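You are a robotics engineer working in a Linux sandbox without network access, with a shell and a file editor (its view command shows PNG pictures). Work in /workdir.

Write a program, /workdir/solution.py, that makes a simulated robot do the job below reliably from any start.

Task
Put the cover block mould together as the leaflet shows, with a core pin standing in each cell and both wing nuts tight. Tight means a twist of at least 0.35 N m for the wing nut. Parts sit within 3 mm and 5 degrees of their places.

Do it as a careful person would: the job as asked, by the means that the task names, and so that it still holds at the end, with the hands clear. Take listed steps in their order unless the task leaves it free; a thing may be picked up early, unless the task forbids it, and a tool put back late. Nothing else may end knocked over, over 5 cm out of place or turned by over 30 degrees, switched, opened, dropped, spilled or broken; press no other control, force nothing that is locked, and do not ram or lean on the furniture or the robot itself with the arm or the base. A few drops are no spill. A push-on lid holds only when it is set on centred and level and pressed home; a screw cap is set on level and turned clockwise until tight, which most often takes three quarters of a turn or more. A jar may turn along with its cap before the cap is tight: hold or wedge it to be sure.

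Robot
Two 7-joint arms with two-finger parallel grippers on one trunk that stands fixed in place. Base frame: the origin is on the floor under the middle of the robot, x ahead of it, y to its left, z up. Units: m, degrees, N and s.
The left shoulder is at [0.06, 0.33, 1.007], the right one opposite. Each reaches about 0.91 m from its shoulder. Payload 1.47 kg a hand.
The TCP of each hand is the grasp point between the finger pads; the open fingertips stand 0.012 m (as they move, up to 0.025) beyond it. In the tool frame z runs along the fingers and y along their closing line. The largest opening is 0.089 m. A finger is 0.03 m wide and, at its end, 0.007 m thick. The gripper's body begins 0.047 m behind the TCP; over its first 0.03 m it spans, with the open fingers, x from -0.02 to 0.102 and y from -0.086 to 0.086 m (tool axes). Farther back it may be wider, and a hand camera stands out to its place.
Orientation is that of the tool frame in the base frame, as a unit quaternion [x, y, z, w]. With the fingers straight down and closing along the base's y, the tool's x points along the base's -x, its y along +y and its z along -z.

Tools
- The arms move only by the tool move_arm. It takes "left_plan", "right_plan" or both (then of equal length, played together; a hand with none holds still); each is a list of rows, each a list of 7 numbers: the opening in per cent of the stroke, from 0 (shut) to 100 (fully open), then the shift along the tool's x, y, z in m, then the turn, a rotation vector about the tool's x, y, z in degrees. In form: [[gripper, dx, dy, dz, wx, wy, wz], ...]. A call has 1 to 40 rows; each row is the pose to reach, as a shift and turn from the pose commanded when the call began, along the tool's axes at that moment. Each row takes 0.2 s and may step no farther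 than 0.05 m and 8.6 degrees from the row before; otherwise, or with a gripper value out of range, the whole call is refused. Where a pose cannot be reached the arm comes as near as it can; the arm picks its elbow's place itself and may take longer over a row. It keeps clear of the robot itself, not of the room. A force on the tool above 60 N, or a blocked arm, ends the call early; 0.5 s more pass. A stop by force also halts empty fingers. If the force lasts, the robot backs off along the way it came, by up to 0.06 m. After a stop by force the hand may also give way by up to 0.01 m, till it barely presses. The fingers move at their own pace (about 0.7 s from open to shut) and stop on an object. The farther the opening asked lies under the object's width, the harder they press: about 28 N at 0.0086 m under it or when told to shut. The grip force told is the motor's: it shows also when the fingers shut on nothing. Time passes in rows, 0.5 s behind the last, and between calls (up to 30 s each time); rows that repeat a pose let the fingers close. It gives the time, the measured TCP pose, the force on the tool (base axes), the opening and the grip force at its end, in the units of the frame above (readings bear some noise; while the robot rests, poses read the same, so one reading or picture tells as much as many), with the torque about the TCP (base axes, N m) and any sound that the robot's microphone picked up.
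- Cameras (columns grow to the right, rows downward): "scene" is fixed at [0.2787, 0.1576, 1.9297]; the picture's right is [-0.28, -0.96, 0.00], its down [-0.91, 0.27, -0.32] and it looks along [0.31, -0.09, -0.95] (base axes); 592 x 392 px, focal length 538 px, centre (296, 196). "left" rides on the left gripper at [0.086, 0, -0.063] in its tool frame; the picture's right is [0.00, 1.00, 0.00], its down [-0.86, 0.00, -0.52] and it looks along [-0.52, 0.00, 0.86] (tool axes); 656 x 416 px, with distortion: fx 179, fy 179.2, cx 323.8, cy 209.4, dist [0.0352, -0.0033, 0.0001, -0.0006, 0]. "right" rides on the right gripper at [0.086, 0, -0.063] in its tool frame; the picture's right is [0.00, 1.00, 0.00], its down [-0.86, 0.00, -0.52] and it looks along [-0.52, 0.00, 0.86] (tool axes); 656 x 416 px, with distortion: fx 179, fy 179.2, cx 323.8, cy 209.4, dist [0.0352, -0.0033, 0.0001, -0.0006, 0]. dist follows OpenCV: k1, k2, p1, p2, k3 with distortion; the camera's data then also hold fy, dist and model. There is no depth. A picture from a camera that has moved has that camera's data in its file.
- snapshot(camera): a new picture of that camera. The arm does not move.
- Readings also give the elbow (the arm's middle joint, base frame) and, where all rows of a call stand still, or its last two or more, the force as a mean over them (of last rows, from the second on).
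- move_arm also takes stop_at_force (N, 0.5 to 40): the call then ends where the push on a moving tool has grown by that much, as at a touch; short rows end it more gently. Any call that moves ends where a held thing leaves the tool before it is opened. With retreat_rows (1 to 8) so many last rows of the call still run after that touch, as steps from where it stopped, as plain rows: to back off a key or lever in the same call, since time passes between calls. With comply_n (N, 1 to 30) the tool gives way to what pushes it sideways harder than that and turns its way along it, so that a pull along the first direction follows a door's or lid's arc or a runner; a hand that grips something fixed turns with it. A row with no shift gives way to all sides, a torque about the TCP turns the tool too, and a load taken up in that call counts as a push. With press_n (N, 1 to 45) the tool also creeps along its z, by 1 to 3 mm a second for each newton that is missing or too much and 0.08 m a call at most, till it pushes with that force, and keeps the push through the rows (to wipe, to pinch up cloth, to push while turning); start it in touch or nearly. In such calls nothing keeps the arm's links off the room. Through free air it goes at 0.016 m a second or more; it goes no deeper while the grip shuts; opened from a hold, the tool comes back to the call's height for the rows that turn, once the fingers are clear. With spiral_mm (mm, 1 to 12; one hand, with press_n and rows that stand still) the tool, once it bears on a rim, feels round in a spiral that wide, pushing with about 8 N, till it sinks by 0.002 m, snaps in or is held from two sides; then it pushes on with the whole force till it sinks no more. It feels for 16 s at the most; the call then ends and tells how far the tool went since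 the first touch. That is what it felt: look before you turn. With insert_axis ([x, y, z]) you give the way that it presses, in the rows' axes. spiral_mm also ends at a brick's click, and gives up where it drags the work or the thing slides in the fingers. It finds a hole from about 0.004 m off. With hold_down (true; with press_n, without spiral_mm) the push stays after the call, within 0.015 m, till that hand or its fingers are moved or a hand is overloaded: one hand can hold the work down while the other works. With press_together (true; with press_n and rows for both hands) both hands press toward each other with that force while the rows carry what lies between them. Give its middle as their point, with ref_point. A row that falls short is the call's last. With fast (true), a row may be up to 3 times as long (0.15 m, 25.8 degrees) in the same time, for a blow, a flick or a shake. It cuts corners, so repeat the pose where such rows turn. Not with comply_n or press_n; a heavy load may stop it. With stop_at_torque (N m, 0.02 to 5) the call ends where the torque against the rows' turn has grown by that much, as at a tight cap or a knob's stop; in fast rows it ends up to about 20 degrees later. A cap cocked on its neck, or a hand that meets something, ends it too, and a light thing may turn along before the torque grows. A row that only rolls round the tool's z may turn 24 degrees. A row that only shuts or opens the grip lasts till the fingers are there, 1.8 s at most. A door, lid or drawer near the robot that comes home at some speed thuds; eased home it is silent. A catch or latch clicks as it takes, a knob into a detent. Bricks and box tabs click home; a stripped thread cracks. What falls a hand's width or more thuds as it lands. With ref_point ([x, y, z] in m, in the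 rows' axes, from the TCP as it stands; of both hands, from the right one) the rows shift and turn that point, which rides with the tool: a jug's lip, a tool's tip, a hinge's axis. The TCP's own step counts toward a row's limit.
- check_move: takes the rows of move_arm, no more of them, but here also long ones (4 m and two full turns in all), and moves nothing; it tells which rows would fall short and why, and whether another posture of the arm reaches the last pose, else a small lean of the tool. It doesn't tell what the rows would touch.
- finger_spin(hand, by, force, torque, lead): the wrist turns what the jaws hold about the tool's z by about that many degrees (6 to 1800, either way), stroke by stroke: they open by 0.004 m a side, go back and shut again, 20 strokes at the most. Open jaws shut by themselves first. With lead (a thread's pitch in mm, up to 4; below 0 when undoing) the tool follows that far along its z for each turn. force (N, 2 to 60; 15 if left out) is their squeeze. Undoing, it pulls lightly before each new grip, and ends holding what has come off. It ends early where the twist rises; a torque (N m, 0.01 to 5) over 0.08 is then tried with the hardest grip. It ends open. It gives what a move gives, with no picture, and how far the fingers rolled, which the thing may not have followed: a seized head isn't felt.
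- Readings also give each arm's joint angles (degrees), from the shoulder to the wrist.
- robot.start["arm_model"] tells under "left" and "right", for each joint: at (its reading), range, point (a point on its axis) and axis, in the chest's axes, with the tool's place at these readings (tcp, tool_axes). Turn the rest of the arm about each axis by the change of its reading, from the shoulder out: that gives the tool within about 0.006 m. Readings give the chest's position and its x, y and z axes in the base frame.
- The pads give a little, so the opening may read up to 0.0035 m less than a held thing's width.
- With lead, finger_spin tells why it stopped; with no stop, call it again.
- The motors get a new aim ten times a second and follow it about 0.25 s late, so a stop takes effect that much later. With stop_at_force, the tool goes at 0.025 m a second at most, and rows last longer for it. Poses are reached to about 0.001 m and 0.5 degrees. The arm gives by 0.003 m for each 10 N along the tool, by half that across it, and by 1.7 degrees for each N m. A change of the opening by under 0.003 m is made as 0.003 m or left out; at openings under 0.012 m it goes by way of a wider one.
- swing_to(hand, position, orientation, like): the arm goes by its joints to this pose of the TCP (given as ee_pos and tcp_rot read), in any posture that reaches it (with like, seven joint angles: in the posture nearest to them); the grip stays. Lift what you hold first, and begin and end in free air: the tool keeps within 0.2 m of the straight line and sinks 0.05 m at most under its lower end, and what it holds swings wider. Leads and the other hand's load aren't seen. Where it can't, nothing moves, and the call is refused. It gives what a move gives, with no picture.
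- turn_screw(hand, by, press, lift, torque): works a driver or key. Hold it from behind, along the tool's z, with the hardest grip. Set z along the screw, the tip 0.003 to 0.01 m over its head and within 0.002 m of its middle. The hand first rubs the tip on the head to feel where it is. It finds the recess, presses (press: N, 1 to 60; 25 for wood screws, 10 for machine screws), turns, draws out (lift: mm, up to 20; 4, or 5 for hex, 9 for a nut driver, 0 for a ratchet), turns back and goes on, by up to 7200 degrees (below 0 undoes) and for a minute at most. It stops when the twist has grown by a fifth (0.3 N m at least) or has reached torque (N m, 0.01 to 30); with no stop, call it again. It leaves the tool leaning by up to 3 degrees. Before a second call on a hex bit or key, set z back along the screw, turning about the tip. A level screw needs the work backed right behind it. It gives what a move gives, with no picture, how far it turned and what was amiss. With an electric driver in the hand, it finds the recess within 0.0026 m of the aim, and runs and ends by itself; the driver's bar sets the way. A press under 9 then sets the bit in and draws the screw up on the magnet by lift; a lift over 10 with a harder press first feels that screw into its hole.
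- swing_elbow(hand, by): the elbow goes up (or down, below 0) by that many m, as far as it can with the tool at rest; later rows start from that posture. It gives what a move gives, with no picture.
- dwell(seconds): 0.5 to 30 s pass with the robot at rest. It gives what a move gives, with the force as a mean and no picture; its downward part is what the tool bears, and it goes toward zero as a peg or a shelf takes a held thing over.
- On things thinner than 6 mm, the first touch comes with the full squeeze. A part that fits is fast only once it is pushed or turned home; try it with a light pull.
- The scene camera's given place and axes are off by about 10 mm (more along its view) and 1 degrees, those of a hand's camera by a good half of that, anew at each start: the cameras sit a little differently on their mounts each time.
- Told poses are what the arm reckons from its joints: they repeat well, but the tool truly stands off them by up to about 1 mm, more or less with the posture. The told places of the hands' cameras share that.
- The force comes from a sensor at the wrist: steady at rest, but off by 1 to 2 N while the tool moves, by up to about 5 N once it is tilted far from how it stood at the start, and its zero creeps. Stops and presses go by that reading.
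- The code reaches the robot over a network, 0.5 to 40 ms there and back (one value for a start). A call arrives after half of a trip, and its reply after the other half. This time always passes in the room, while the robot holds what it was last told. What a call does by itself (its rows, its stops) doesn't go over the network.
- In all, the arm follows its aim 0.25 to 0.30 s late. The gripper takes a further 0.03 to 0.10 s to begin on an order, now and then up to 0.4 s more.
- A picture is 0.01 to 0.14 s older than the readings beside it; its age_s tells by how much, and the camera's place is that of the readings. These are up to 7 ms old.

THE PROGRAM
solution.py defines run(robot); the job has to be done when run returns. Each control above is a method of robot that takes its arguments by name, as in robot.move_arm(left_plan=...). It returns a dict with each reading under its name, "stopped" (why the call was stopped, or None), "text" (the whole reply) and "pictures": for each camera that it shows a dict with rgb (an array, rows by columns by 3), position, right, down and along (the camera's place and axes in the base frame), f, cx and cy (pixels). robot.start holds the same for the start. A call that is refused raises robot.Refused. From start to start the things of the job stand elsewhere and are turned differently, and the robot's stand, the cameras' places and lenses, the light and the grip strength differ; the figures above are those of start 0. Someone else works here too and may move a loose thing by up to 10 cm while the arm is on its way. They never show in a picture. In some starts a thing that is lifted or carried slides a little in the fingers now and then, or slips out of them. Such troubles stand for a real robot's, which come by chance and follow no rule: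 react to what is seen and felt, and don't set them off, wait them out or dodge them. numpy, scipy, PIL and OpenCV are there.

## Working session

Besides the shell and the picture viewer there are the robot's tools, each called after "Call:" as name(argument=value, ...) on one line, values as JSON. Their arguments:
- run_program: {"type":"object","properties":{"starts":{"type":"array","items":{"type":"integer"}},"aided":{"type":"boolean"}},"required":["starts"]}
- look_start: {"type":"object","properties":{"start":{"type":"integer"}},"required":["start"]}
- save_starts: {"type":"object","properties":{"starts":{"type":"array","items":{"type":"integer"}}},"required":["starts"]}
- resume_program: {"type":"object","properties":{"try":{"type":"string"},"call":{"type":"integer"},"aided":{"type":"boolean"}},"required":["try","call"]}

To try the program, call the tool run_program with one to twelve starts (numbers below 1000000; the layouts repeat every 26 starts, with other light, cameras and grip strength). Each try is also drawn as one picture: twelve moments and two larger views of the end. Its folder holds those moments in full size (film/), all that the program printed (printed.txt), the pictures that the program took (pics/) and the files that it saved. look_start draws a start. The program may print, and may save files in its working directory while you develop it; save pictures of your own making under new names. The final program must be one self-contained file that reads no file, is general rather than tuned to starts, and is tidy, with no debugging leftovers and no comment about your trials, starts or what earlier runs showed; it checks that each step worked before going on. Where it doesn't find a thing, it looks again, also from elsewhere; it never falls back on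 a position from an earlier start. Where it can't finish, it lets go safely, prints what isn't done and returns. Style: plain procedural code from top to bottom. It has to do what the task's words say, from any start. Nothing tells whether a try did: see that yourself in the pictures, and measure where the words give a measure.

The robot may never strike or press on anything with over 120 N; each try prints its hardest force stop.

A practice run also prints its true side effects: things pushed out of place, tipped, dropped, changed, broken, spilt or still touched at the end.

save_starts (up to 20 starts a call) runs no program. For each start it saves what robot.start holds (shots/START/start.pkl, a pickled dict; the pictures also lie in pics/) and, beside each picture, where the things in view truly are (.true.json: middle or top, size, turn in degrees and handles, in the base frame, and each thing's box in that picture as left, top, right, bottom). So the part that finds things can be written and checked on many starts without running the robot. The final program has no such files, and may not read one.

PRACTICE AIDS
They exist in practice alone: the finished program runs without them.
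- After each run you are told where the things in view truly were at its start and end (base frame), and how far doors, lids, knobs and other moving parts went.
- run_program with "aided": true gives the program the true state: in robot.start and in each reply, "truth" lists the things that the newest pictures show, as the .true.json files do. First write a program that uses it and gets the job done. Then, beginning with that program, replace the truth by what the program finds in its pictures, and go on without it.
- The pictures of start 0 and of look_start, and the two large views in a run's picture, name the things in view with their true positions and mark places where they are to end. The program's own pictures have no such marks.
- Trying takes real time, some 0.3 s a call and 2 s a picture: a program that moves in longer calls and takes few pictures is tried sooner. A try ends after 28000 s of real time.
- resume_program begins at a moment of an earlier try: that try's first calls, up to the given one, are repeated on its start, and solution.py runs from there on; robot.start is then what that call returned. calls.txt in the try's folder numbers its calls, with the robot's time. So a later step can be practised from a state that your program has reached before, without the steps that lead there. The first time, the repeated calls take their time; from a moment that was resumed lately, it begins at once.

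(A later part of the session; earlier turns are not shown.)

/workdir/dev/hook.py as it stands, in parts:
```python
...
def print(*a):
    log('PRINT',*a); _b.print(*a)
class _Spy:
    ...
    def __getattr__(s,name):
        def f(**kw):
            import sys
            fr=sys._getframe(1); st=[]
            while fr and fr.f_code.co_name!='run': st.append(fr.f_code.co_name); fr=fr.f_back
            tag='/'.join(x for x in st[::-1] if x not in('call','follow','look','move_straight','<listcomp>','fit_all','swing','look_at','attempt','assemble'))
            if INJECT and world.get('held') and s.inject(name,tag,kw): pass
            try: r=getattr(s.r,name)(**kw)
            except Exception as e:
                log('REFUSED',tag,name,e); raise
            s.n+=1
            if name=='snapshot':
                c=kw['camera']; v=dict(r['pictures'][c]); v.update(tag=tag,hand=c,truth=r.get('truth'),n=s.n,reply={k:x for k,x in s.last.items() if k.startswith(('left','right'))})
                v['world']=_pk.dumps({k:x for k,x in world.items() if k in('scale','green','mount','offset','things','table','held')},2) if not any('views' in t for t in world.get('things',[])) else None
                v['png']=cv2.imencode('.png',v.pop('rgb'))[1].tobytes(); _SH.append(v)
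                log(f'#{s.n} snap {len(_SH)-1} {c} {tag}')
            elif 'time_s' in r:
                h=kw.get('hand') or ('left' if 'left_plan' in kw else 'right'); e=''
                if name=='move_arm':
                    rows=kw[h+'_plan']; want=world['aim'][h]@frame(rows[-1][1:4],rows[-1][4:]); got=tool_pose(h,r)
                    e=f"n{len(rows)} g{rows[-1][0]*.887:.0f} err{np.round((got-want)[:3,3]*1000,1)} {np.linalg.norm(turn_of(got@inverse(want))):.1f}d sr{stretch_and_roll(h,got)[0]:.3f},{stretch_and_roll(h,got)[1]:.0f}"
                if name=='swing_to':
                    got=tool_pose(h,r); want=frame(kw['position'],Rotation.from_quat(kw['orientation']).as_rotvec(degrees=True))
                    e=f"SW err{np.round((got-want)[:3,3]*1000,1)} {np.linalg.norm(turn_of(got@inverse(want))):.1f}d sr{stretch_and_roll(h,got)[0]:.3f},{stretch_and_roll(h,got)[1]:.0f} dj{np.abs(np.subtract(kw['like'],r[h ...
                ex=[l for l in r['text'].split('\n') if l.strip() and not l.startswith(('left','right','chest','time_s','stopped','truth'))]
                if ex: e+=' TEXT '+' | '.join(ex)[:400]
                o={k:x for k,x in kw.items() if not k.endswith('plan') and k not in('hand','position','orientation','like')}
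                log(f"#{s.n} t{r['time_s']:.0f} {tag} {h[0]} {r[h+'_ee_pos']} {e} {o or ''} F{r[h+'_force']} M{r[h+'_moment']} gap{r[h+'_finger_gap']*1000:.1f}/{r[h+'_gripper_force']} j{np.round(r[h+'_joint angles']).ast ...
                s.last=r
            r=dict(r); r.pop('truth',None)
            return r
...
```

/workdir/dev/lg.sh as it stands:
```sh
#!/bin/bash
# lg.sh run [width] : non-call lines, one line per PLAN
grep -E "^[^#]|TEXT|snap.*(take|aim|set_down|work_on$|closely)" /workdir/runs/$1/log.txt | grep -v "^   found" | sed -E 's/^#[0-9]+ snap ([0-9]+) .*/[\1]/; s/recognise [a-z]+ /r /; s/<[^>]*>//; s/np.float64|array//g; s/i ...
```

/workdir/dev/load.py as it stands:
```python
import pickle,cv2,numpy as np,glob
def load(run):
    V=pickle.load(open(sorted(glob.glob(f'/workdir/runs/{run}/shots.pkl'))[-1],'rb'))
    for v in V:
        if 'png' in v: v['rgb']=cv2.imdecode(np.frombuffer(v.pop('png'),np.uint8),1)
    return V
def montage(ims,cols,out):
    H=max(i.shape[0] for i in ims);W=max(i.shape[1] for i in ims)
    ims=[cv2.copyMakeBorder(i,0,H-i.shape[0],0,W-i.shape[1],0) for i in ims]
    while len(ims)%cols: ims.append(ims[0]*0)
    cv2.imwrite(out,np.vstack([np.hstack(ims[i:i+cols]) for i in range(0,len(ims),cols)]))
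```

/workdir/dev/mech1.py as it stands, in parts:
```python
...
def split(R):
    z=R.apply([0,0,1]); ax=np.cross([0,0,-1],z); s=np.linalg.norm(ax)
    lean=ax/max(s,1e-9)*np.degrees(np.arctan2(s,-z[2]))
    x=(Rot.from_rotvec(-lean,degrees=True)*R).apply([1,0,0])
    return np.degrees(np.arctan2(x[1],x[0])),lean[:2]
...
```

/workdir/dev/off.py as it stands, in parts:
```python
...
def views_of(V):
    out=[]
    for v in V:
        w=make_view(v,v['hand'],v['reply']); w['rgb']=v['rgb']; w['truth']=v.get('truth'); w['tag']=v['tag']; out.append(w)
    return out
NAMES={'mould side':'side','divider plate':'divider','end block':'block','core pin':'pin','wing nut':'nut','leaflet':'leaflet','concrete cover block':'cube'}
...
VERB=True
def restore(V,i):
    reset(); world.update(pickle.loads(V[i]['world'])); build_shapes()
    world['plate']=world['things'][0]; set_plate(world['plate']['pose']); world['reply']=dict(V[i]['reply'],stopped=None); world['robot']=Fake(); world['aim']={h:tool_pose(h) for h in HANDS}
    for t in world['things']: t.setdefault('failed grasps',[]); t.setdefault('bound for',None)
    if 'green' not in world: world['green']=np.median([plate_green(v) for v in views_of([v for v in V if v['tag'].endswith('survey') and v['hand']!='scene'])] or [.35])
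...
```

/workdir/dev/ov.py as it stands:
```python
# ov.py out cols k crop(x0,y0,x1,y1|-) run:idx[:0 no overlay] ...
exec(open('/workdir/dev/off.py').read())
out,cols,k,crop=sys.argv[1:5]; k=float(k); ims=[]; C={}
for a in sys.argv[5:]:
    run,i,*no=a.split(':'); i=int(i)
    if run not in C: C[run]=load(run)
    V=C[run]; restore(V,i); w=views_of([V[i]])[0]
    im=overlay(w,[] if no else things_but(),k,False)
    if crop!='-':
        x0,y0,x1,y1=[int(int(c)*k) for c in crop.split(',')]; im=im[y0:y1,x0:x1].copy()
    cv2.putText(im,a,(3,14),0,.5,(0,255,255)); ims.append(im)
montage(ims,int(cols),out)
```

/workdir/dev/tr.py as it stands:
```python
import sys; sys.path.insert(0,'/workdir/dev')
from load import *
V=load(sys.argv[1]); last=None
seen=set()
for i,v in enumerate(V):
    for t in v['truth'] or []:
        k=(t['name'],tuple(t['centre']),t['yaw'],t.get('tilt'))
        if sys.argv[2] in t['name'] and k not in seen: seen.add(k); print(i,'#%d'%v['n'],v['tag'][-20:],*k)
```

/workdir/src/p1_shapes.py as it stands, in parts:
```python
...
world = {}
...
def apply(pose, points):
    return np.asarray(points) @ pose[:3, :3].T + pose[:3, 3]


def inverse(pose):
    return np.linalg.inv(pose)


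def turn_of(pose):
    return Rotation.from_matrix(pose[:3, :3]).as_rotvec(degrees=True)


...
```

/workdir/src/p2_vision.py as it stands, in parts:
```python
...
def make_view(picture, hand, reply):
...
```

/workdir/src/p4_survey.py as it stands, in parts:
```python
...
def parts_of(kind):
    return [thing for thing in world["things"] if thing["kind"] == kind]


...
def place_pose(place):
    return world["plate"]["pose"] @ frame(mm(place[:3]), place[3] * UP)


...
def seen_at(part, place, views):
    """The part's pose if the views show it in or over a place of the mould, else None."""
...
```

```bash
cd /workdir && ls runs/027_start31 runs/027_start31/film; ls runs/027_start31/pics | tail -30; head -c 600 runs/027_start31/calls.txt; grep -n "PLAN drag" -A12 runs/028_start16/log.txt | cut -c1-220; python3 dev/tr.py 028_start16 "end block" | head -5; python3 dev/tr.py 028_start68 "end block" | head -5;  python3 dev/tr.py 028_start49 "end block"; python3 dev/tr.py 028_start68 "nut"
```

```text
runs/027_start31:
calls.txt
film
film.png
pics
printed.txt
solution.py

runs/027_start31/film:
00_0s.png
01_30s.png
02_66s.png
03_121s.png
04_182s.png
05_263s.png
06_364s.png
07_502s.png
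08_694s.png
09_814s.png
10_952s.png
11_1085s.png
583_right.json
583_right.png
596_left.json
596_left.png
604_left.json
604_left.png
610_left.json
610_left.png
613_left.json
613_left.png
617_left.json
617_left.png
627_right.json
627_right.png
636_right.json
636_right.png
642_right.json
642_right.png
647_right.json
647_right.png
656_right.json
656_right.png
663_right.json
663_right.png
672_left.json
672_left.png
675_left.json
675_left.png
678_left.json
678_left.png
1 3.4 s swing_to
2 5.3 s swing_to
3 6.5 s swing_to
4 6.5 s snapshot
5 8.7 s swing_to
6 10.8 s swing_to
7 12.4 s swing_to
8 12.5 s snapshot
9 15.1 s swing_to
10 15.2 s snapshot
11 16.4 s swing_to
12 17.6 s swing_to
13 17.6 s snapshot
14 20.0 s swing_to
15 20.0 s snapshot
16 21.9 s swing_to
17 22.0 s snapshot
18 24.2 s swing_to
19 24.2 s snapshot
20 26.2 s swing_to
21 27.5 s swing_to
22 27.5 s snapshot
23 29.7 s swing_to
24 30.9 s swing_to
25 30.9 s snapshot
26 32.0 s swing_to
27 33.9 s swing_to
28 34.0 s snapshot
29 36.7 s swing_to
30 36.7 s snapshot
31 39.1 s swing_to
32 39.1 s snapshot
33 41.220:PLAN drag block right [ 11. -38.   0.] [-0.06  0.    0.  ]
221-#171 t276 work_on/drag/approach/set_opening r [0.614, -0.4696, 0.8591] n1 g0 err[-0.3  0.1 -0.2] 0.3d sr0.501,1  F[0.2, 0.0, -0.6] M[-0.02, 0.03, -0.02] gap0.0/22.8 j[-15, 25, 0, 102, 0, 52, -1]
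222-#172 t277 work_on/drag/approach/travel r [0.6141, -0.4701, 0.8828] SW err[ 0.1 -0.3  0.2] 0.4d sr0.506,1 dj0  F[0.4, 0.0, -0.3] M[-0.02, 0.07, -0.01] gap0.0/21.9 j[-15, 23, 0, 101, 0, 55, -1]
223-#173 t279 work_on/drag/approach/travel r [0.6902, -0.3476, 0.8829] SW err[-0.1 -1.8  0.3] 0.4d sr0.509,-1 dj0  F[0.1, 0.0, -0.5] M[0.0, 0.02, -0.01] gap0.0/22.6 j[-3, 26, 0, 100, 6, 40, -4]
224-#174 t280 work_on/drag/approach/travel r [0.7667, -0.2233, 0.8825] SW err[ 0.1 -1.6 -0.1] 0.1d sr0.537,-0 dj1  F[-0.1, 0.2, 0.2] M[-0.04, 0.01, -0.02] gap0.0/22.8 j[8, 36, 0, 92, 7, 25, -5]
225-#175 t281 work_on/drag/approach/travel r [0.8355, -0.1113, 0.8839] SW err[ 0.2 -1.2  1.3] 0.4d sr0.590,0 dj2  F[0.0, 0.4, -0.5] M[-0.02, -0.03, -0.04] gap0.0/22.8 j[17, 51, -1, 72, 2, 17, -2]
226-#176 snap 39 right work_on/drag/confirm
227-   recognise block 0 0.905 1.0 <0.8765 -0.0988 0.7398 y-41.4 t0.0>
228-#177 t284 work_on/drag r [0.8726, -0.0997, 0.8372] n6 g0 err[0.4 0.3 0.4] 0.4d sr0.629,0  F[0.4, 0.4, -0.2] M[-0.05, 0.04, -0.03] gap0.0/22.7 j[16, 67, -1, 51, 2, 22, -1]
229-#178 t286 work_on/drag/lower r [0.8728, -0.0998, 0.8168] n8 g0 err[0.6 0.2 3. ] 0.3d sr0.629,-0 {'stop_at_force': 4} F[2.0, 0.3, 2.4] M[-0.02, 0.0, -0.02] gap0.0/21.8 j[16, 69, -1, 51, 2, 19, -1]
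230-#179 t288 work_on/drag r [0.8732, -0.0997, 0.8168] n3 g0 err[0.4 0.1 4. ] 0.3d sr0.629,-0  F[-0.9, -0.3, 4.0] M[-0.05, 0.09, -0.03] gap0.0/21.6 j[16, 69, -1, 51, 2, 19, -1]
231-#180 t292 work_on/drag r [0.8146, -0.0995, 0.8166] n17 g0 err[1.8 0.3 3.8] 0.5d sr0.573,-2 {'stop_at_force': 30} F[2.5, 0.4, 3.5] M[0.02, -0.01, -0.02] gap0.0/22.1 j[19, 55, -2, 79, 2, 6, 0]
232-#181 t293 work_on/drag/withdraw r [0.7754, -0.1106, 0.858] n6 g0 err[-0.1 -0.3 -0.6] 0.1d sr0.531,-2  F[0.4, 0.2, -0.4] M[-0.02, 0.03, -0.03] gap0.0/22.7 j[20, 42, -3, 93, 2, 4, 0]
0 #5 survey end block (0.877, -0.099, 0.766) -41.0 0
0 #5 survey end block (0.376, -0.58, 0.766) -75.0 0
38 #166 >/advance/insert/aim end block (0.614, -0.47, 0.861) -103.0 0
39 #176 work_on/drag/confirm end block (0.615, -0.47, 0.782) -103.0 0
40 #185 d_again/look_closely end block (0.812, -0.1, 0.766) -40.0 0
0 #6 survey end block (0.877, -0.099, 0.766) -41.0 0
0 #6 survey end block (0.376, -0.58, 0.766) -75.0 0
38 #167 >/advance/insert/aim end block (0.614, -0.47, 0.862) -103.0 0
39 #177 work_on/drag/confirm end block (0.614, -0.47, 0.782) -103.0 0
40 #186 d_again/look_closely end block (0.812, -0.1, 0.766) -41.0 0
0 #5 survey end block (0.725, 0.265, 0.775) -11.0 0
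0 #5 survey end block (0.562, -0.6, 0.775) 40.0 0
38 #179 d_again/look_closely end block (0.707, 0.069, 0.772) -57.0 90
43 #202 d_again/look_closely end block (0.707, 0.054, 0.772) -119.0 90
48 #221 pr>/advance/set_down end block (0.566, 0.086, 0.83) 90.0 27
49 #230 d_again/look_closely end block (0.545, 0.146, 0.772) 83.0 90
54 #247 pr>/advance/set_down end block (0.566, 0.086, 0.833) 90.0 25
55 #256 d_again/look_closely end block (0.526, 0.111, 0.772) 74.0 90
60 #273 pr>/advance/set_down end block (0.565, 0.086, 0.832) 90.0 25
61 #282 d_again/look_closely end block (0.561, 0.131, 0.772) 87.0 90
66 #299 pr>/advance/set_down end block (0.566, 0.087, 0.833) 90.0 25
67 #308 d_again/look_closely end block (0.573, 0.109, 0.772) 101.0 90
73 #334 d_again/look_closely end block (0.568, 0.141, 0.772) 80.0 90
79 #360 d_again/look_closely end block (0.531, 0.126, 0.783) 50.0 59
84 #386 >/advance/insert/aim end block (0.665, -0.064, 0.872) 81.0 1
85 #397 advance/take/confirm end block (0.665, -0.064, 0.792) 81.0 0
86 #406 >/advance/insert/aim end block (0.632, -0.274, 0.872) 82.0 0
87 #414 inspect/look_closely end block (0.633, -0.275, 0.792) 82.0 0
96 #642 advance/take/confirm end block (0.633, -0.275, 0.792) 81.0 0
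0 #6 survey wing nut (0.699, 0.069, 0.753) -139.0 0
0 #6 survey wing nut (0.608, -0.744, 0.753) -39.0 0
50 #232 pr>/advance/set_down wing nut (0.577, -0.105, 0.802) -120.0 0
51 #245 advance/take/confirm wing nut (0.578, -0.106, 0.753) -120.0 0
52 #255 nce/start_thread/aim wing nut (0.662, -0.264, 0.848) 51.0 0
53 #339 advance/take/confirm wing nut (0.663, -0.264, 0.821) 41.0 0
54 #350 d_again/look_closely wing nut (0.557, -0.731, 0.753) -46.0 0
59 #372 nce/start_thread/aim wing nut (0.615, -0.47, 0.848) -150.0 0
60 #453 advance/take/confirm wing nut (0.614, -0.47, 0.821) -159.0 0
```

```bash
cd /workdir && sed -i "s/'<listcomp>',/'<listcomp>','<genexpr>','advance',/" dev/hook.py; dev/lg.sh 028_start49 260 | sed -n 6,18p; sed -n '/snap 53 /,/snap 55 /p' runs/028_start49/log.txt | sed 's/work_on.<genexpr>.advance.//' | cut -c1-200; python3 dev/ov.py tmp/a.png 2 1 - 028_start49:53 028_start49:54 028_start49:54:0 028_start49:55
```

```text
PLAN block (-103.0, 0, 0, 0) left 47 .06 [7. -1. 0] False [37] r 0 .98 1.0 #172 heard: thud F[-1.6, -2.5, .1] M[.21, -.14, .03] gap.0/ 
 PRINT Setback: a block slipped out of the fingers [38] [39] [40] [41] leaflet .52 .51 [-.00 -0] r 0 .44 .0 r 0 .50 .0 
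PLAN block (-103.0, 0, 0, 0) left 133 .07 [-6. -4. 0] ('STOPOVER', False, ([.566, .097, .758])) [42] r 0 .91 1.0 
 PRINT Setback: a block slipped out of the fingers [43] [44] [45] [46] r 0 .46 .0 r 0 .87 .0 
PLAN block (-103.0, 0, 0, 0) left 137 .07 [-7. 4. 0] ('STOPOVER', False, ([.566, .097, .758])) [47] r 0 .98 .99 [48] r 0 .85 1.0 ih [-2. .4 .7] [. -1.6 -0] [49] [50] [51] [52] r 0 .22 .0 r 0 .30 .0 
PLAN block (-103.0, 0, 0, 0) left 127 .07 [7. -1. 0] ('STOPOVER', False, ([.566, .097, .758])) [53] r 0 .95 .99 [54] r 0 .85 1.0 ih [-.1 .4 .3] [-. -.1 -.1] [55] [56] [57] [58] r 0 .24 .0 r 0 .33 .0 
PLAN block (-103.0, 0, 0, 0) left 127 .07 [7. -2. 0] ('STOPOVER', False, ([.566, .097, .758])) [59] r 0 .94 1.0 [60] r 0 .86 1.0 ih [-.2 .2 .1] [-.1 .3 -0] [61] [62] [63] [64] r 0 .27 .0 r 0 .27 .0 
PLAN block (-103.0, 0, 0, 0) left 128 .07 [8. -. 0] ('STOPOVER', False, ([.566, .097, .758])) [65] r 0 .99 .94 [66] r 0 .91 1.0 ih [-.5 .2 .3] [. . -.1] [67] [68] [69] [70] r 0 .23 .0 r 0 .37 .0 
PLAN block (-103.0, 0, 0, 0) left 128 .07 [7. 2. -0] ('STOPOVER', False, ([.566, .097, .758])) [71] r 0 .99 .99 [72] r 0 .86 1.0 ih [.2 .3 .1] [-. .2 .1] [73] [74] [75] [76] r 0 .20 .0 r 0 .31 .0 
PLAN block (-103.0, 0, 0, 0) left 128 .07 [7. -1. 0] ('STOPOVER', False, ([.566, .097, .758])) [77] r 0 .99 1.0 [78] r 0 .86 1.0 ih [-.3 .2 .1] [-.1 .1 .1] [79] [80] [81] [82] r 0 .21 .0 r 0 .31 .0 
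PLAN block (-103.0, 0, 0, 0) right 100 .06 [28. 34. -0] False [83] r 0 .98 1.0 [84] r 0 .92 1.0 ih [-.6 .1 -.4] [.1 .7 .1] plate .87 [-. .5 0] [. . -0] short -.4 
PLAN block (103.0, 0, 0, 0) right 22 .06 [-. . 0] False [85] r 0 .95 1.0 [86] r 0 .96 .99 ih [-.5 -.2 .3] [-. .1 -.1] plate .95 [.3 -.2 0] [. . .04] short -.7 [87] [88] [89] r 0 .88 1.0 sits [-.4 .4 -.4] [.2 -.4 -.1] r 0 .91 .99 sits [.1 .8 -.6] [.1 .2 .2] 
PLAN nut (-103.0, 0, 49.6, 0) left 97 .07 [16. -25. 0] ('STOPOVER', True, ([.566, .086, .749])) [90] r 0 .84 .82 [91] r 0 .98 .74 ih [-1. -.2 .5] [1. -.8 .5] 
#239 snap 53 left take/confirm
   recognise block 0 0.952 0.999 <0.5474 0.1720 0.7714 y-96.0 t90.0>
#240 t416 take l [0.5445, 0.1478, 0.8463] n3 g71 err[-0.1 -0.6  0. ] 0.2d sr0.459,-73  F[0.1, -0.3, -0.6] M[0.04, 0.01, 0.02] gap71.0/0.1 j[22, 19, 1, 113, -10, 50, -66]
#241 t419 take/lower l [0.545, 0.1551, 0.7962] n15 g71 err[-0.3  0.2 -0.5] 0.2d sr0.450,-73 {'stop_at_force': 8} F[0.3, -0.4, -0.4] M[0.07, 0.04, 0.03] gap71.0/0.0 j[22, 24, 0, 115, -11, 43, -66]
#242 t421 take/set_opening l [0.545, 0.155, 0.7972] n1 g0 err[-0.3  0.1  0.5] 0.3d sr0.450,-73  F[-0.7, 0.1, 2.6] M[0.13, -0.18, 0.03] gap50.3/27.7 j[22, 24, 0, 115, -11, 44, -66]
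#243 t422 take/rise l [0.5452, 0.1544, 0.866] n7 g0 err[-0.1 -0.5  0.1] 0.3d sr0.462,-74  F[0.2, -0.1, -4.1] M[0.08, 0.02, 0.02] gap50.3/28.2 j[21, 17, 1, 113, -10, 53, -67]
#244 t424 set_down/travel l [0.5513, 0.1406, 0.8558] SW err[-0.4 -0.4  0.4] 0.1d sr0.438,-77 dj2  F[-0.1, -0.1, -3.6] M[0.08, -0.04, 0.02] gap50.3/28.1 j[15, 16, 2, 118, 19, 43, -90]
#245 t425 set_down/travel l [0.5587, 0.1269, 0.8445] SW err[ 0.3 -0.3 -0.5] 0.4d sr0.426,-84 dj1  F[-0.3, 0.5, -3.2] M[0.03, -0.05, 0.04] gap50.3/28.1 j[10, 20, 1, 118, 51, 47, -118]
#246 t426 set_down/travel l [0.5656, 0.1134, 0.8351] SW err[0.5 0.1 0.4] 0.1d sr0.432,-93 dj1  F[0.0, 0.3, -3.2] M[0.07, -0.03, 0.02] gap50.3/27.7 j[5, 28, 0, 114, 72, 62, -137]
#247 snap 54 left set_down
   recognise block 0 0.854 1.0 <0.5655 0.0969 0.8086 y-90.0 t25.0>
   in hand change [-0.1  0.4  0.3] [-0.  -0.1 -0.1]
#248 t428 set_down l [0.5661, 0.1135, 0.82] n3 g0 err[ 0.4 -0.1  0. ] 0.1d sr0.433,-95  F[-0.1, 0.3, -2.9] M[0.11, -0.02, 0.02] gap50.3/27.4 j[4, 30, 0, 114, 73, 61, -139]
#249 t430 set_down/lower l [0.5662, 0.113, 0.7844] n12 g0 err[ 0.5 -0.6  3.4] 0.3d sr0.439,-98 {'stop_at_force': 5} F[0.1, 0.5, -3.0] M[0.02, -0.02, 0.01] gap50.3/28.0 j[4, 36, 1, 112, 75, 60, -142] S
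#250 t431 set_down/release/set_opening l [0.5663, 0.113, 0.7842] n1 g63 err[ 0.1  0.  -0.2] 0.1d sr0.439,-98  F[0.1, 0.7, -1.2] M[-0.03, -0.04, 0.03] gap62.8/0.1 j[4, 36, 1, 112, 75, 60, -142]
#251 t433 set_down/withdraw l [0.5661, 0.1639, 0.8152] n6 g63 err[-0.2  0.1 -1.1] 0.2d sr0.436,-98  F[-0.2, 0.5, -3.5] M[0.01, -0.05, 0.04] gap62.8/0.1 j[0, 31, -2, 114, 70, 66, -141]
#252 t434 work_on/find_again/look_closely/set_opening l [0.5663, 0.1639, 0.8162] n1 g89 err[ 0.   0.1 -0.1] 0.4d sr0.436,-99  F[-0.2, 0.3, 0.0] M[-0.02, -0.03, 0.06] gap88.9/0.0 j[0, 31, -2, 114, 70, 
#253 t437 work_on/find_again/look_closely/travel l [0.5672, 0.1386, 0.855] SW err[ 0.6 -0.   0.4] 0.3d sr0.436,-9 dj1  F[0.0, 0.0, 0.0] M[0.0, -0.01, 0.01] gap88.9/0.1 j[10, 20, -1, 115, 51, 51, -43]
#254 t440 work_on/find_again/look_closely/travel l [0.5675, 0.1154, 0.8904] SW err[ 0.3 -0.1  0.5] 0.1d sr0.464,70 dj1  F[0.1, -0.3, -0.4] M[0.02, -0.01, 0.01] gap88.9/0.0 j[18, 17, -1, 111, 24, 49, 5
#255 t442 work_on/find_again/look_closely/travel l [0.5675, 0.0925, 0.9252] SW err[-0.3  0.1  0.1] 0.3d sr0.511,145 dj1  F[0.2, 0.1, -0.6] M[-0.02, 0.03, 0.0] gap88.9/0.1 j[26, 19, -1, 99, 0, 61, 145]
#256 snap 55 left work_on/find_again/look_closely
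```

View /workdir/tmp/a.png

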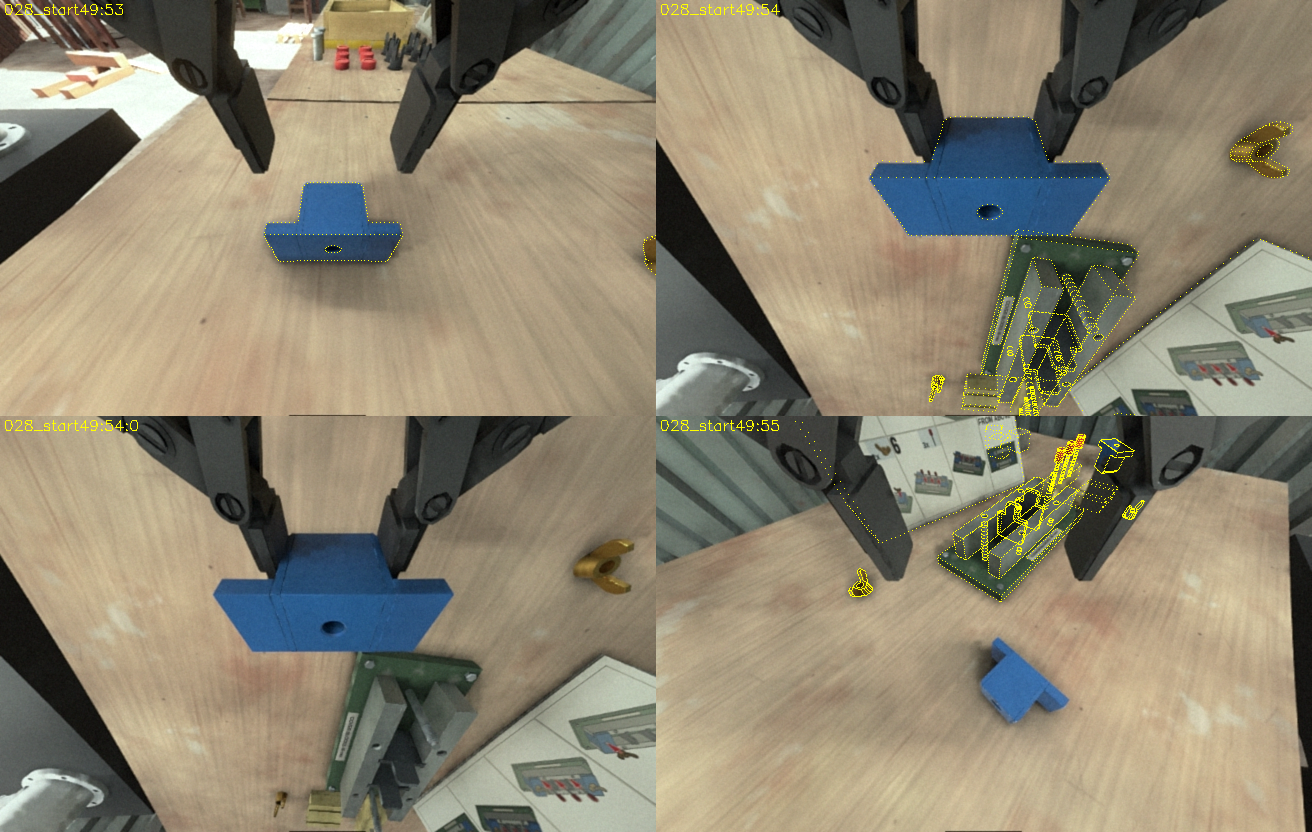

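```bash
cd /workdir && ls runs/027_start31/pics | grep png | tail -32 | tr '\n' ' '; python3 - <<'EOF'
import cv2,numpy as np,glob
F=sorted(glob.glob('/workdir/runs/027_start31/pics/*.png'))
sel=[F[i] for i in (-20,-19,-18,-3,-2,-1)]
ims=[]
for f in sel:
    im=cv2.imread(f)[::-1,::-1]; im=cv2.resize(im[140:360,150:510],None,fx=1.8,fy=1.8,interpolation=cv2.INTER_CUBIC); cv2.putText(im,f[-14:],(5,15),0,.5,(0,255,255)); ims.append(im)
cv2.imwrite('/workdir/tmp/a.png',np.vstack([np.hstack(ims[i::3]) for i in range(3)]))
EOF
```

```text
298_left.png 306_left.png 321_right.png 330_right.png 346_left.png 349_left.png 352_left.png 359_left.png 368_left.png 457_left.png 463_left.png 465_left.png 467_left.png 469_left.png 473_left.png 482_left.png 576_right.png 583_right.png 596_left.png 604_left.png 610_left.png 613_left.png 617_left.png 627_right.png 636_right.png 642_right.png 647_right.png 656_right.png 663_right.png 672_left.png 675_left.png 678_left.png 
```

View /workdir/tmp/a.png

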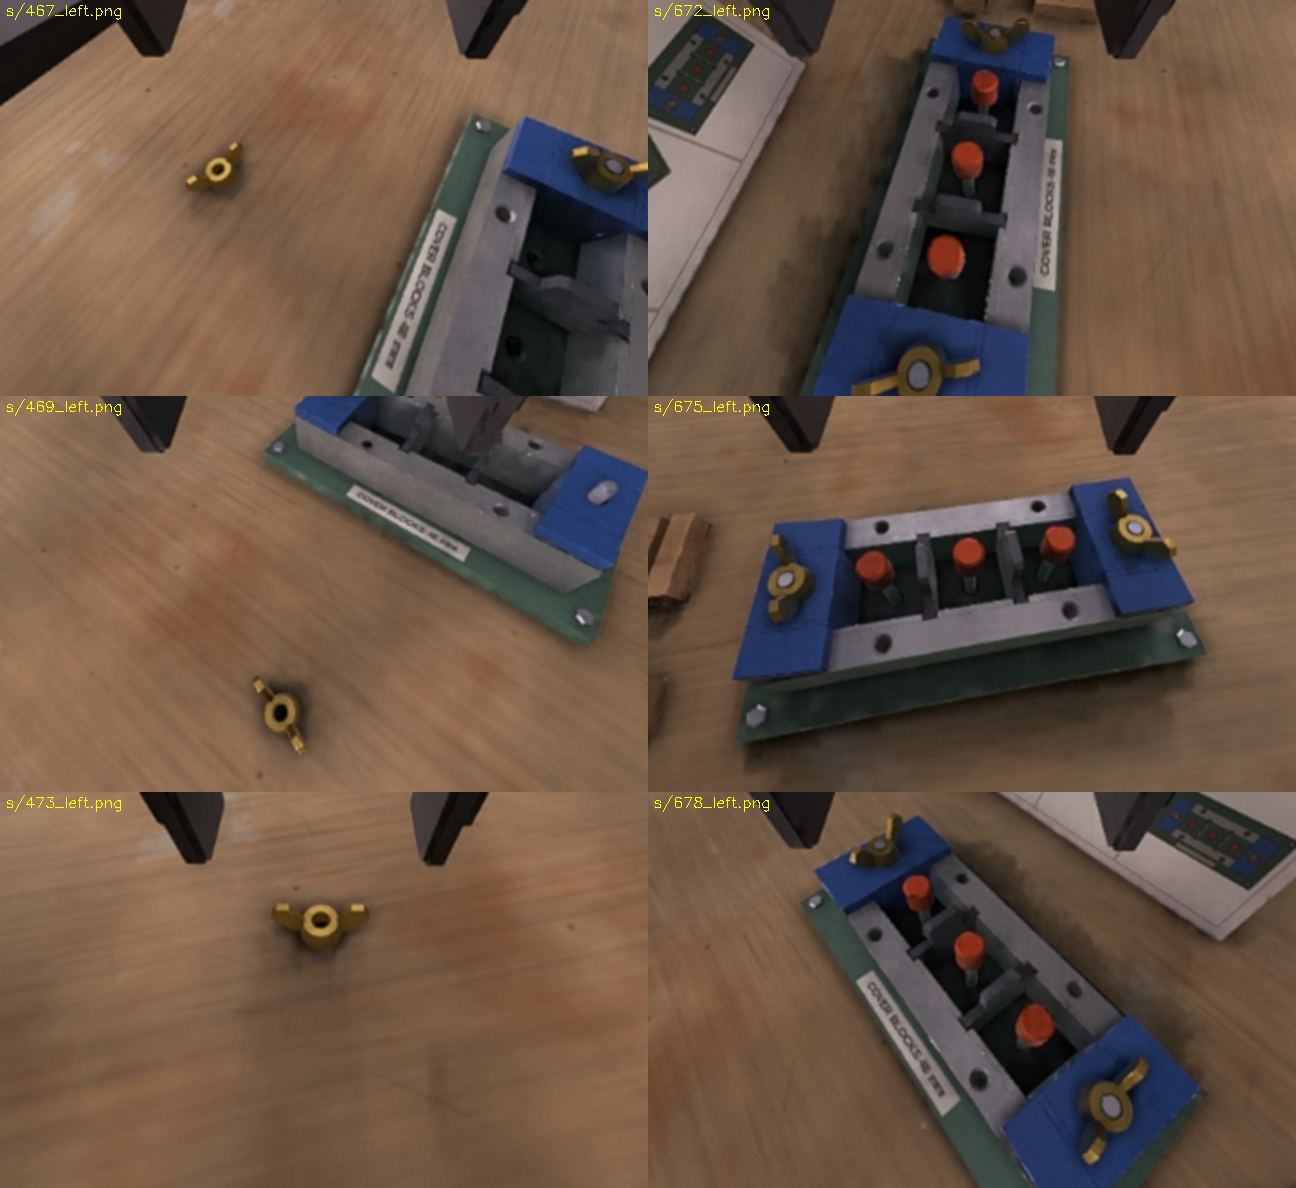

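```bash
cd /workdir && cat > dev/endstat.py <<'EOF'
# endstat.py runs... : errors of all parts in the last three views (by my own fit) and truth tilt
exec(open('/workdir/dev/off.py').read()); VERB=False
for run in sys.argv[1:]:
    run=run.split('/')[-1]
    try: V=load(run)
    except Exception: continue
    if 'inspect' not in V[-1]['tag']: continue
    restore(V,len(V)-1); W=views_of(V[-3:]); out=[]
    for kind in ('side','divider','block','pin'):
        for p in parts_of(kind):
            s=seen_at(p,p['place'],W) if p['place'] else None
            if s is None: out.append(kind[0]+'?'); continue
            off=inverse(place_pose(p['place']))@s; m=world['shapes'][kind]['middle']
            out.append(f"{kind[0]}{np.linalg.norm(apply(off,m)-m)*1000:.1f}/{np.linalg.norm(turn_of(off)):.1f}")
    print(run,' '.join(out),'tilt',sorted({t['tilt'] for w in W for t in w['truth'] if t['name'] in NAMES and 'tilt' in t}))
EOF
python3 dev/endstat.py runs/01[5-9]* runs/02*
```

```text
Traceback (most recent call last):
  File "/workdir/dev/endstat.py", line 7, in <module>
    if 'inspect' not in V[-1]['tag']: continue
                        ~^^^^
IndexError: list index out of range
```

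```bash
cd /workdir && sed -i "s/if 'inspect' not in/if not V or 'inspect' not in/" dev/endstat.py; python3 dev/endstat.py runs/02[4-9]*
```

```text
024_start14 s0.8/0.1 s0.6/0.5 d0.5/0.4 d0.7/0.6 b1.0/0.3 b0.9/0.6 p0.5/0.1 p0.4/0.3 p0.3/0.3 tilt [0]
025_start13 s0.4/0.2 s0.3/0.2 d0.3/0.7 d0.8/0.5 b0.2/0.4 b0.9/0.6 p0.4/0.2 p0.2/0.3 p0.4/0.4 tilt [0]
025_start18 s0.7/0.3 s1.1/0.2 d0.7/0.1 d0.8/0.2 b0.8/0.4 b1.3/0.6 p0.9/0.2 p1.2/0.6 p0.9/0.5 tilt [0]
025_start19 s1.1/0.4 s1.0/0.2 d0.4/0.8 d0.4/0.6 b0.6/0.7 b1.3/0.7 p0.3/0.4 p0.5/0.1 p0.3/0.4 tilt [0]
025_start20 s0.9/0.1 s1.0/0.1 d0.5/0.6 d0.8/0.3 b0.5/0.1 b0.4/0.2 p0.9/0.1 p0.7/0.2 p2.1/3.4 tilt [0, 3]
026_start17 s0.9/0.2 s0.7/0.3 d0.5/0.8 d0.6/0.4 b0.9/1.4 b0.6/0.7 p0.4/0.1 p0.7/0.5 p0.3/0.1 tilt [0]
026_start21 s0.4/0.3 s0.7/0.5 d0.5/0.6 d0.8/0.8 b0.8/0.5 b0.8/0.8 p0.5/0.1 p0.4/0.5 p0.6/0.4 tilt [0]
026_start22 s0.4/0.2 s0.3/0.1 d0.5/0.3 d0.3/0.2 b0.7/0.5 b0.8/0.6 p0.6/0.3 p0.5/0.6 p0.4/0.3 tilt [0]
026_start24 s0.3/0.2 s0.4/0.8 d0.6/0.5 d0.5/0.5 b1.0/0.9 b0.8/0.3 p0.3/0.6 p0.3/0.6 p0.8/0.6 tilt [0]
026_start6 s1.0/0.4 s0.6/0.4 d0.2/1.2 d0.2/0.8 b0.9/0.6 b1.1/1.3 p0.3/0.7 p0.1/0.7 p0.2/0.8 tilt [0]
028_start16 s0.4/0.5 s0.7/0.4 d0.2/0.7 d0.5/0.9 b1.0/0.8 b1.3/0.7 p0.3/0.4 p0.7/0.1 p0.3/0.1 tilt [0]
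028_start31 s0.8/0.6 s0.6/0.3 d0.7/0.4 d0.4/0.5 b0.7/0.8 b0.5/0.4 p0.5/0.2 p0.8/0.4 p0.6/0.2 tilt [0]
028_start49 s0.3/0.3 s1.2/0.7 d1.5/0.6 d0.3/0.2 b0.5/0.8 b1.0/0.4 p0.4/0.9 p0.4/0.4 p0.3/0.4 tilt [0]
028_start68 s0.3/0.5 s0.7/0.2 d0.6/0.4 d0.8/0.4 b1.0/0.7 b1.3/0.4 p0.5/1.0 p0.5/0.3 p0.2/0.7 tilt [0]
```

```bash
cd /workdir && cat runs/027_start31/pics/346_left.json | head -c 900; cat > tmp/t3.py <<'EOF'
exec(open('/workdir/dev/off.py').read()); VERB=False
import json
V=load('028_start31'); restore(V,len(V)-1)
def pv(n):
    f=glob.glob(f'/workdir/runs/027_start31/pics/{n}_*.png')[0]; j=json.load(open(f[:-3]+'json')); h='left' if 'left' in f else 'right'
    j['rgb']=cv2.imread(f)[:,:,::-1].copy()
    w=make_view(j,'scene',None); w['hand']=h; return w
for ns,hide in (((346,349,352),('nut','pin')),((482,),('nut','pin')),((672,675,678),())):
    restore(V,len(V)-1)
    for t in world['things']:
        if t['kind'] in hide: t['pose']=None
    W=[pv(n) for n in ns]
    for kind in ('side','divider','block'):
        for p in parts_of(kind):
            s=seen_at(p,p['place'],W)
            if s is None: continue
            off=inverse(place_pose(p['place']))@s; m=world['shapes'][kind]['middle']
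            print(ns[0],kind,p['place'],((apply(off,m)-m)*1000).round(1),turn_of(off).round(1))
EOF
python3 tmp/t3.py
```

```text
{"position": [0.6215, 0.1463, 0.9778], "right": [0.9617, 0.2743, -0.002], "down": [0.2359, -0.8233, 0.5164], "along": [0.14, -0.497, -0.8563], "f": 179.0, "cx": 323.8, "cy": 209.4, "fy": 179.2, "dist": [0.0352, -0.0033, 0.0001, -0.0006, 0], "model": "radial", "age_s": 0.023}346 side (0, -36, 0, 0) [ 0.1 -0.2  1.2] [-0.6 -0.2 -0.2]
346 side (0, 36, 0, 180) [-0.2  0.   0.8] [-0.   0.1  0.5]
346 divider (-28.0, 0, 0, 0) [ 0.2 -0.   0.8] [-0.6 -0.   0.8]
346 divider (28.0, 0, 0, 0) [-0.2  0.   1. ] [-0.4  0.2 -0.1]
346 block (-103.0, 0, 0, 0) [ 0.4 -0.3  0.2] [-0.2  0.2  0.1]
346 block (103.0, 0, 0, 0) [0.6 0.3 0.6] [-0.2  0.4 -3.7]
482 side (0, -36, 0, 0) [-0.9 -1.2 -0.2] [-1.4  0.9  0.1]
482 side (0, 36, 0, 180) [-0.3 -0.4  0.3] [0.  0.5 0.4]
482 divider (-28.0, 0, 0, 0) [0.1 0.7 0.2] [-0.   0.6  0.3]
482 divider (28.0, 0, 0, 0) [-1.7 -0.2 23.1] [-0.2 -1.6 -0.2]
482 block (103.0, 0, 0, 0) [ 1.3  0.7 -0.1] [ 0.4 -0.1 -3.4]
672 side (0, -36, 0, 0) [-0.  -0.2  1.1] [-0.6 -0.  -0.3]
672 side (0, 36, 0, 180) [0.1 0.1 0.6] [-0.1 -0.   0.5]
672 divider (-28.0, 0, 0, 0) [ 0.1 -0.2  0.9] [-0.3 -0.1  0.6]
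672 divider (28.0, 0, 0, 0) [-0.3  0.   0.9] [-0.5  0.1 -0.3]
672 block (-103.0, 0, 0, 0) [ 0.7 -0.3  0.3] [ 0.1 -0.2 -0.3]
672 block (103.0, 0, 0, 0) [0.4 0.1 0.2] [-0.2  0.4 -3.8]
```

```bash
cd /workdir && python3 - <<'EOF'
import cv2,numpy as np,glob
ims=[]
for n in (321,330):
    f=glob.glob(f'/workdir/runs/027_start31/pics/{n}_*.png')[0]
    im=cv2.imread(f)[::-1,::-1].copy(); cv2.putText(im,f[-14:],(5,15),0,.5,(0,255,255)); ims.append(im)
cv2.imwrite('/workdir/tmp/a.png',np.hstack(ims))
EOF
awk '$1>=288 && $1<=322' runs/027_start31/calls.txt | tr '\n' ';'; dev/lg.sh 028_start31 300 | grep -E "block|pin"
```

```text
288 505.3 s swing_to;289 508.2 s swing_to;290 509.5 s move_arm;291 509.5 s snapshot;292 510.9 s move_arm;293 515.2 s move_arm;294 516.6 s move_arm;295 533.6 s move_arm;296 534.8 s move_arm;297 535.7 s move_arm;298 537.7 s move_arm;299 539.9 s swing_to;300 542.0 s swing_to;301 543.2 s swing_to;302 545.2 s move_arm;303 547.0 s swing_to;304 548.6 s swing_to;305 550.2 s swing_to;306 550.2 s snapshot;307 552.1 s swing_to;308 553.9 s swing_to;309 554.0 s snapshot;310 556.0 s swing_to;311 557.9 s swing_to;312 557.9 s snapshot;313 559.6 s move_arm;314 560.9 s swing_to;315 562.1 s swing_to;316 563.3 s swing_to;317 564.4 s swing_to;318 564.4 s snapshot;319 565.6 s move_arm;320 569.1 s move_arm;321 570.6 s move_arm;322 572.4 s move_arm;PLAN block (-103.0, 0, 0, 0) left 33 .06 [-. . 0] False [37] r 0 .93 1.0 [38] r 0 .90 1.0 ih [-.4 -. -0] [-. -.2 .1] plate .91 [.1 -.1 0] [. . -.03] short .4 
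PLAN block (103.0, 0, 0, 0) right 112 .06 [22. -6. 0] False [39] r 0 1.0 1.0 [40] r 0 .98 1.0 ih [.3 .2 -0] [.1 .5 .1] plate .76 [-.1 .3 0] [. . -.01] short .3 [41] [42] [43] r 0 .91 1.0 sits [-.1 .3 -.4] [-.1 .1 -.2] r 0 .93 1.0 sits [-.2 .3 -.6] [-.2 -.1 -0] 
PLAN pin (-56.0, 0, -12.0, 0) right 23 .03 [-. -. 0] ('STOPOVER', True, ([.492, -.025, .74 ])) [48] r 0 .8 .79 
 PRINT Setback: a pin slipped out of the fingers [49] [50] [51] [52] r 0 .20 .0 r 0 .15 .0 r 0 .07 .0 
PLAN pin (0, 0, -12.0, 0) right 66 .03 [-. -. 0] False [53] r 0 .85 .77 [54] r 0 .97 .5 ih [.4 -.1 .4] [. .9 -0] plate .92 [. -.2 0] [. . -.06] short -.5 r 0 .44 1.0 r 1 .97 .75 r 0 .87 .75 r 0 .90 1.0 
PLAN pin (56.0, 0, -12.0, 0) right 59 .03 [-. -. 0] False [58] r 0 .8 .78 [59] r 0 .87 .5 ih [-.2 -.2 1.7] [. -.4 0] plate .95 [-.1 . 0] [. . -.04] short -.2 r 0 .88 .87 
PLAN drag pin right [-. -. 0] [-.0554 .02 0] r 0 .97 .5 [62] [63] [64] [65] r 0 .17 .0 
PLAN pin (-56.0, 0, -12.0, 0) right 119 .03 [-19. -17. 0] ('STOPOVER', True, ([.495, -.064, .74 ])) [66] r 0 .91 .5 [67] r 0 .88 .00 ih [-.2 .1 1.1] [. . -0] 
PLAN pin (-56.0, 0, -12.0, 0) left 56 .03 [-. . 0] False [68] r 0 .8 .51 [69] r 0 .97 .17 ih [.7 -. .3] [. 1.1 0] plate .92 [.2 -. 0] [. . -.04] short -.4 r 0 .25 .31 r 6 .73 .39 r 0 .91 .23 r 0 .25 .00 r 6 .94 .51 r 0 .91 .22 r 0 .34 .0 r 6 .91 .50 r 0 .91 .26 r 0 .8 .47 [77] [78] [79] r 0 .97 .83 
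```

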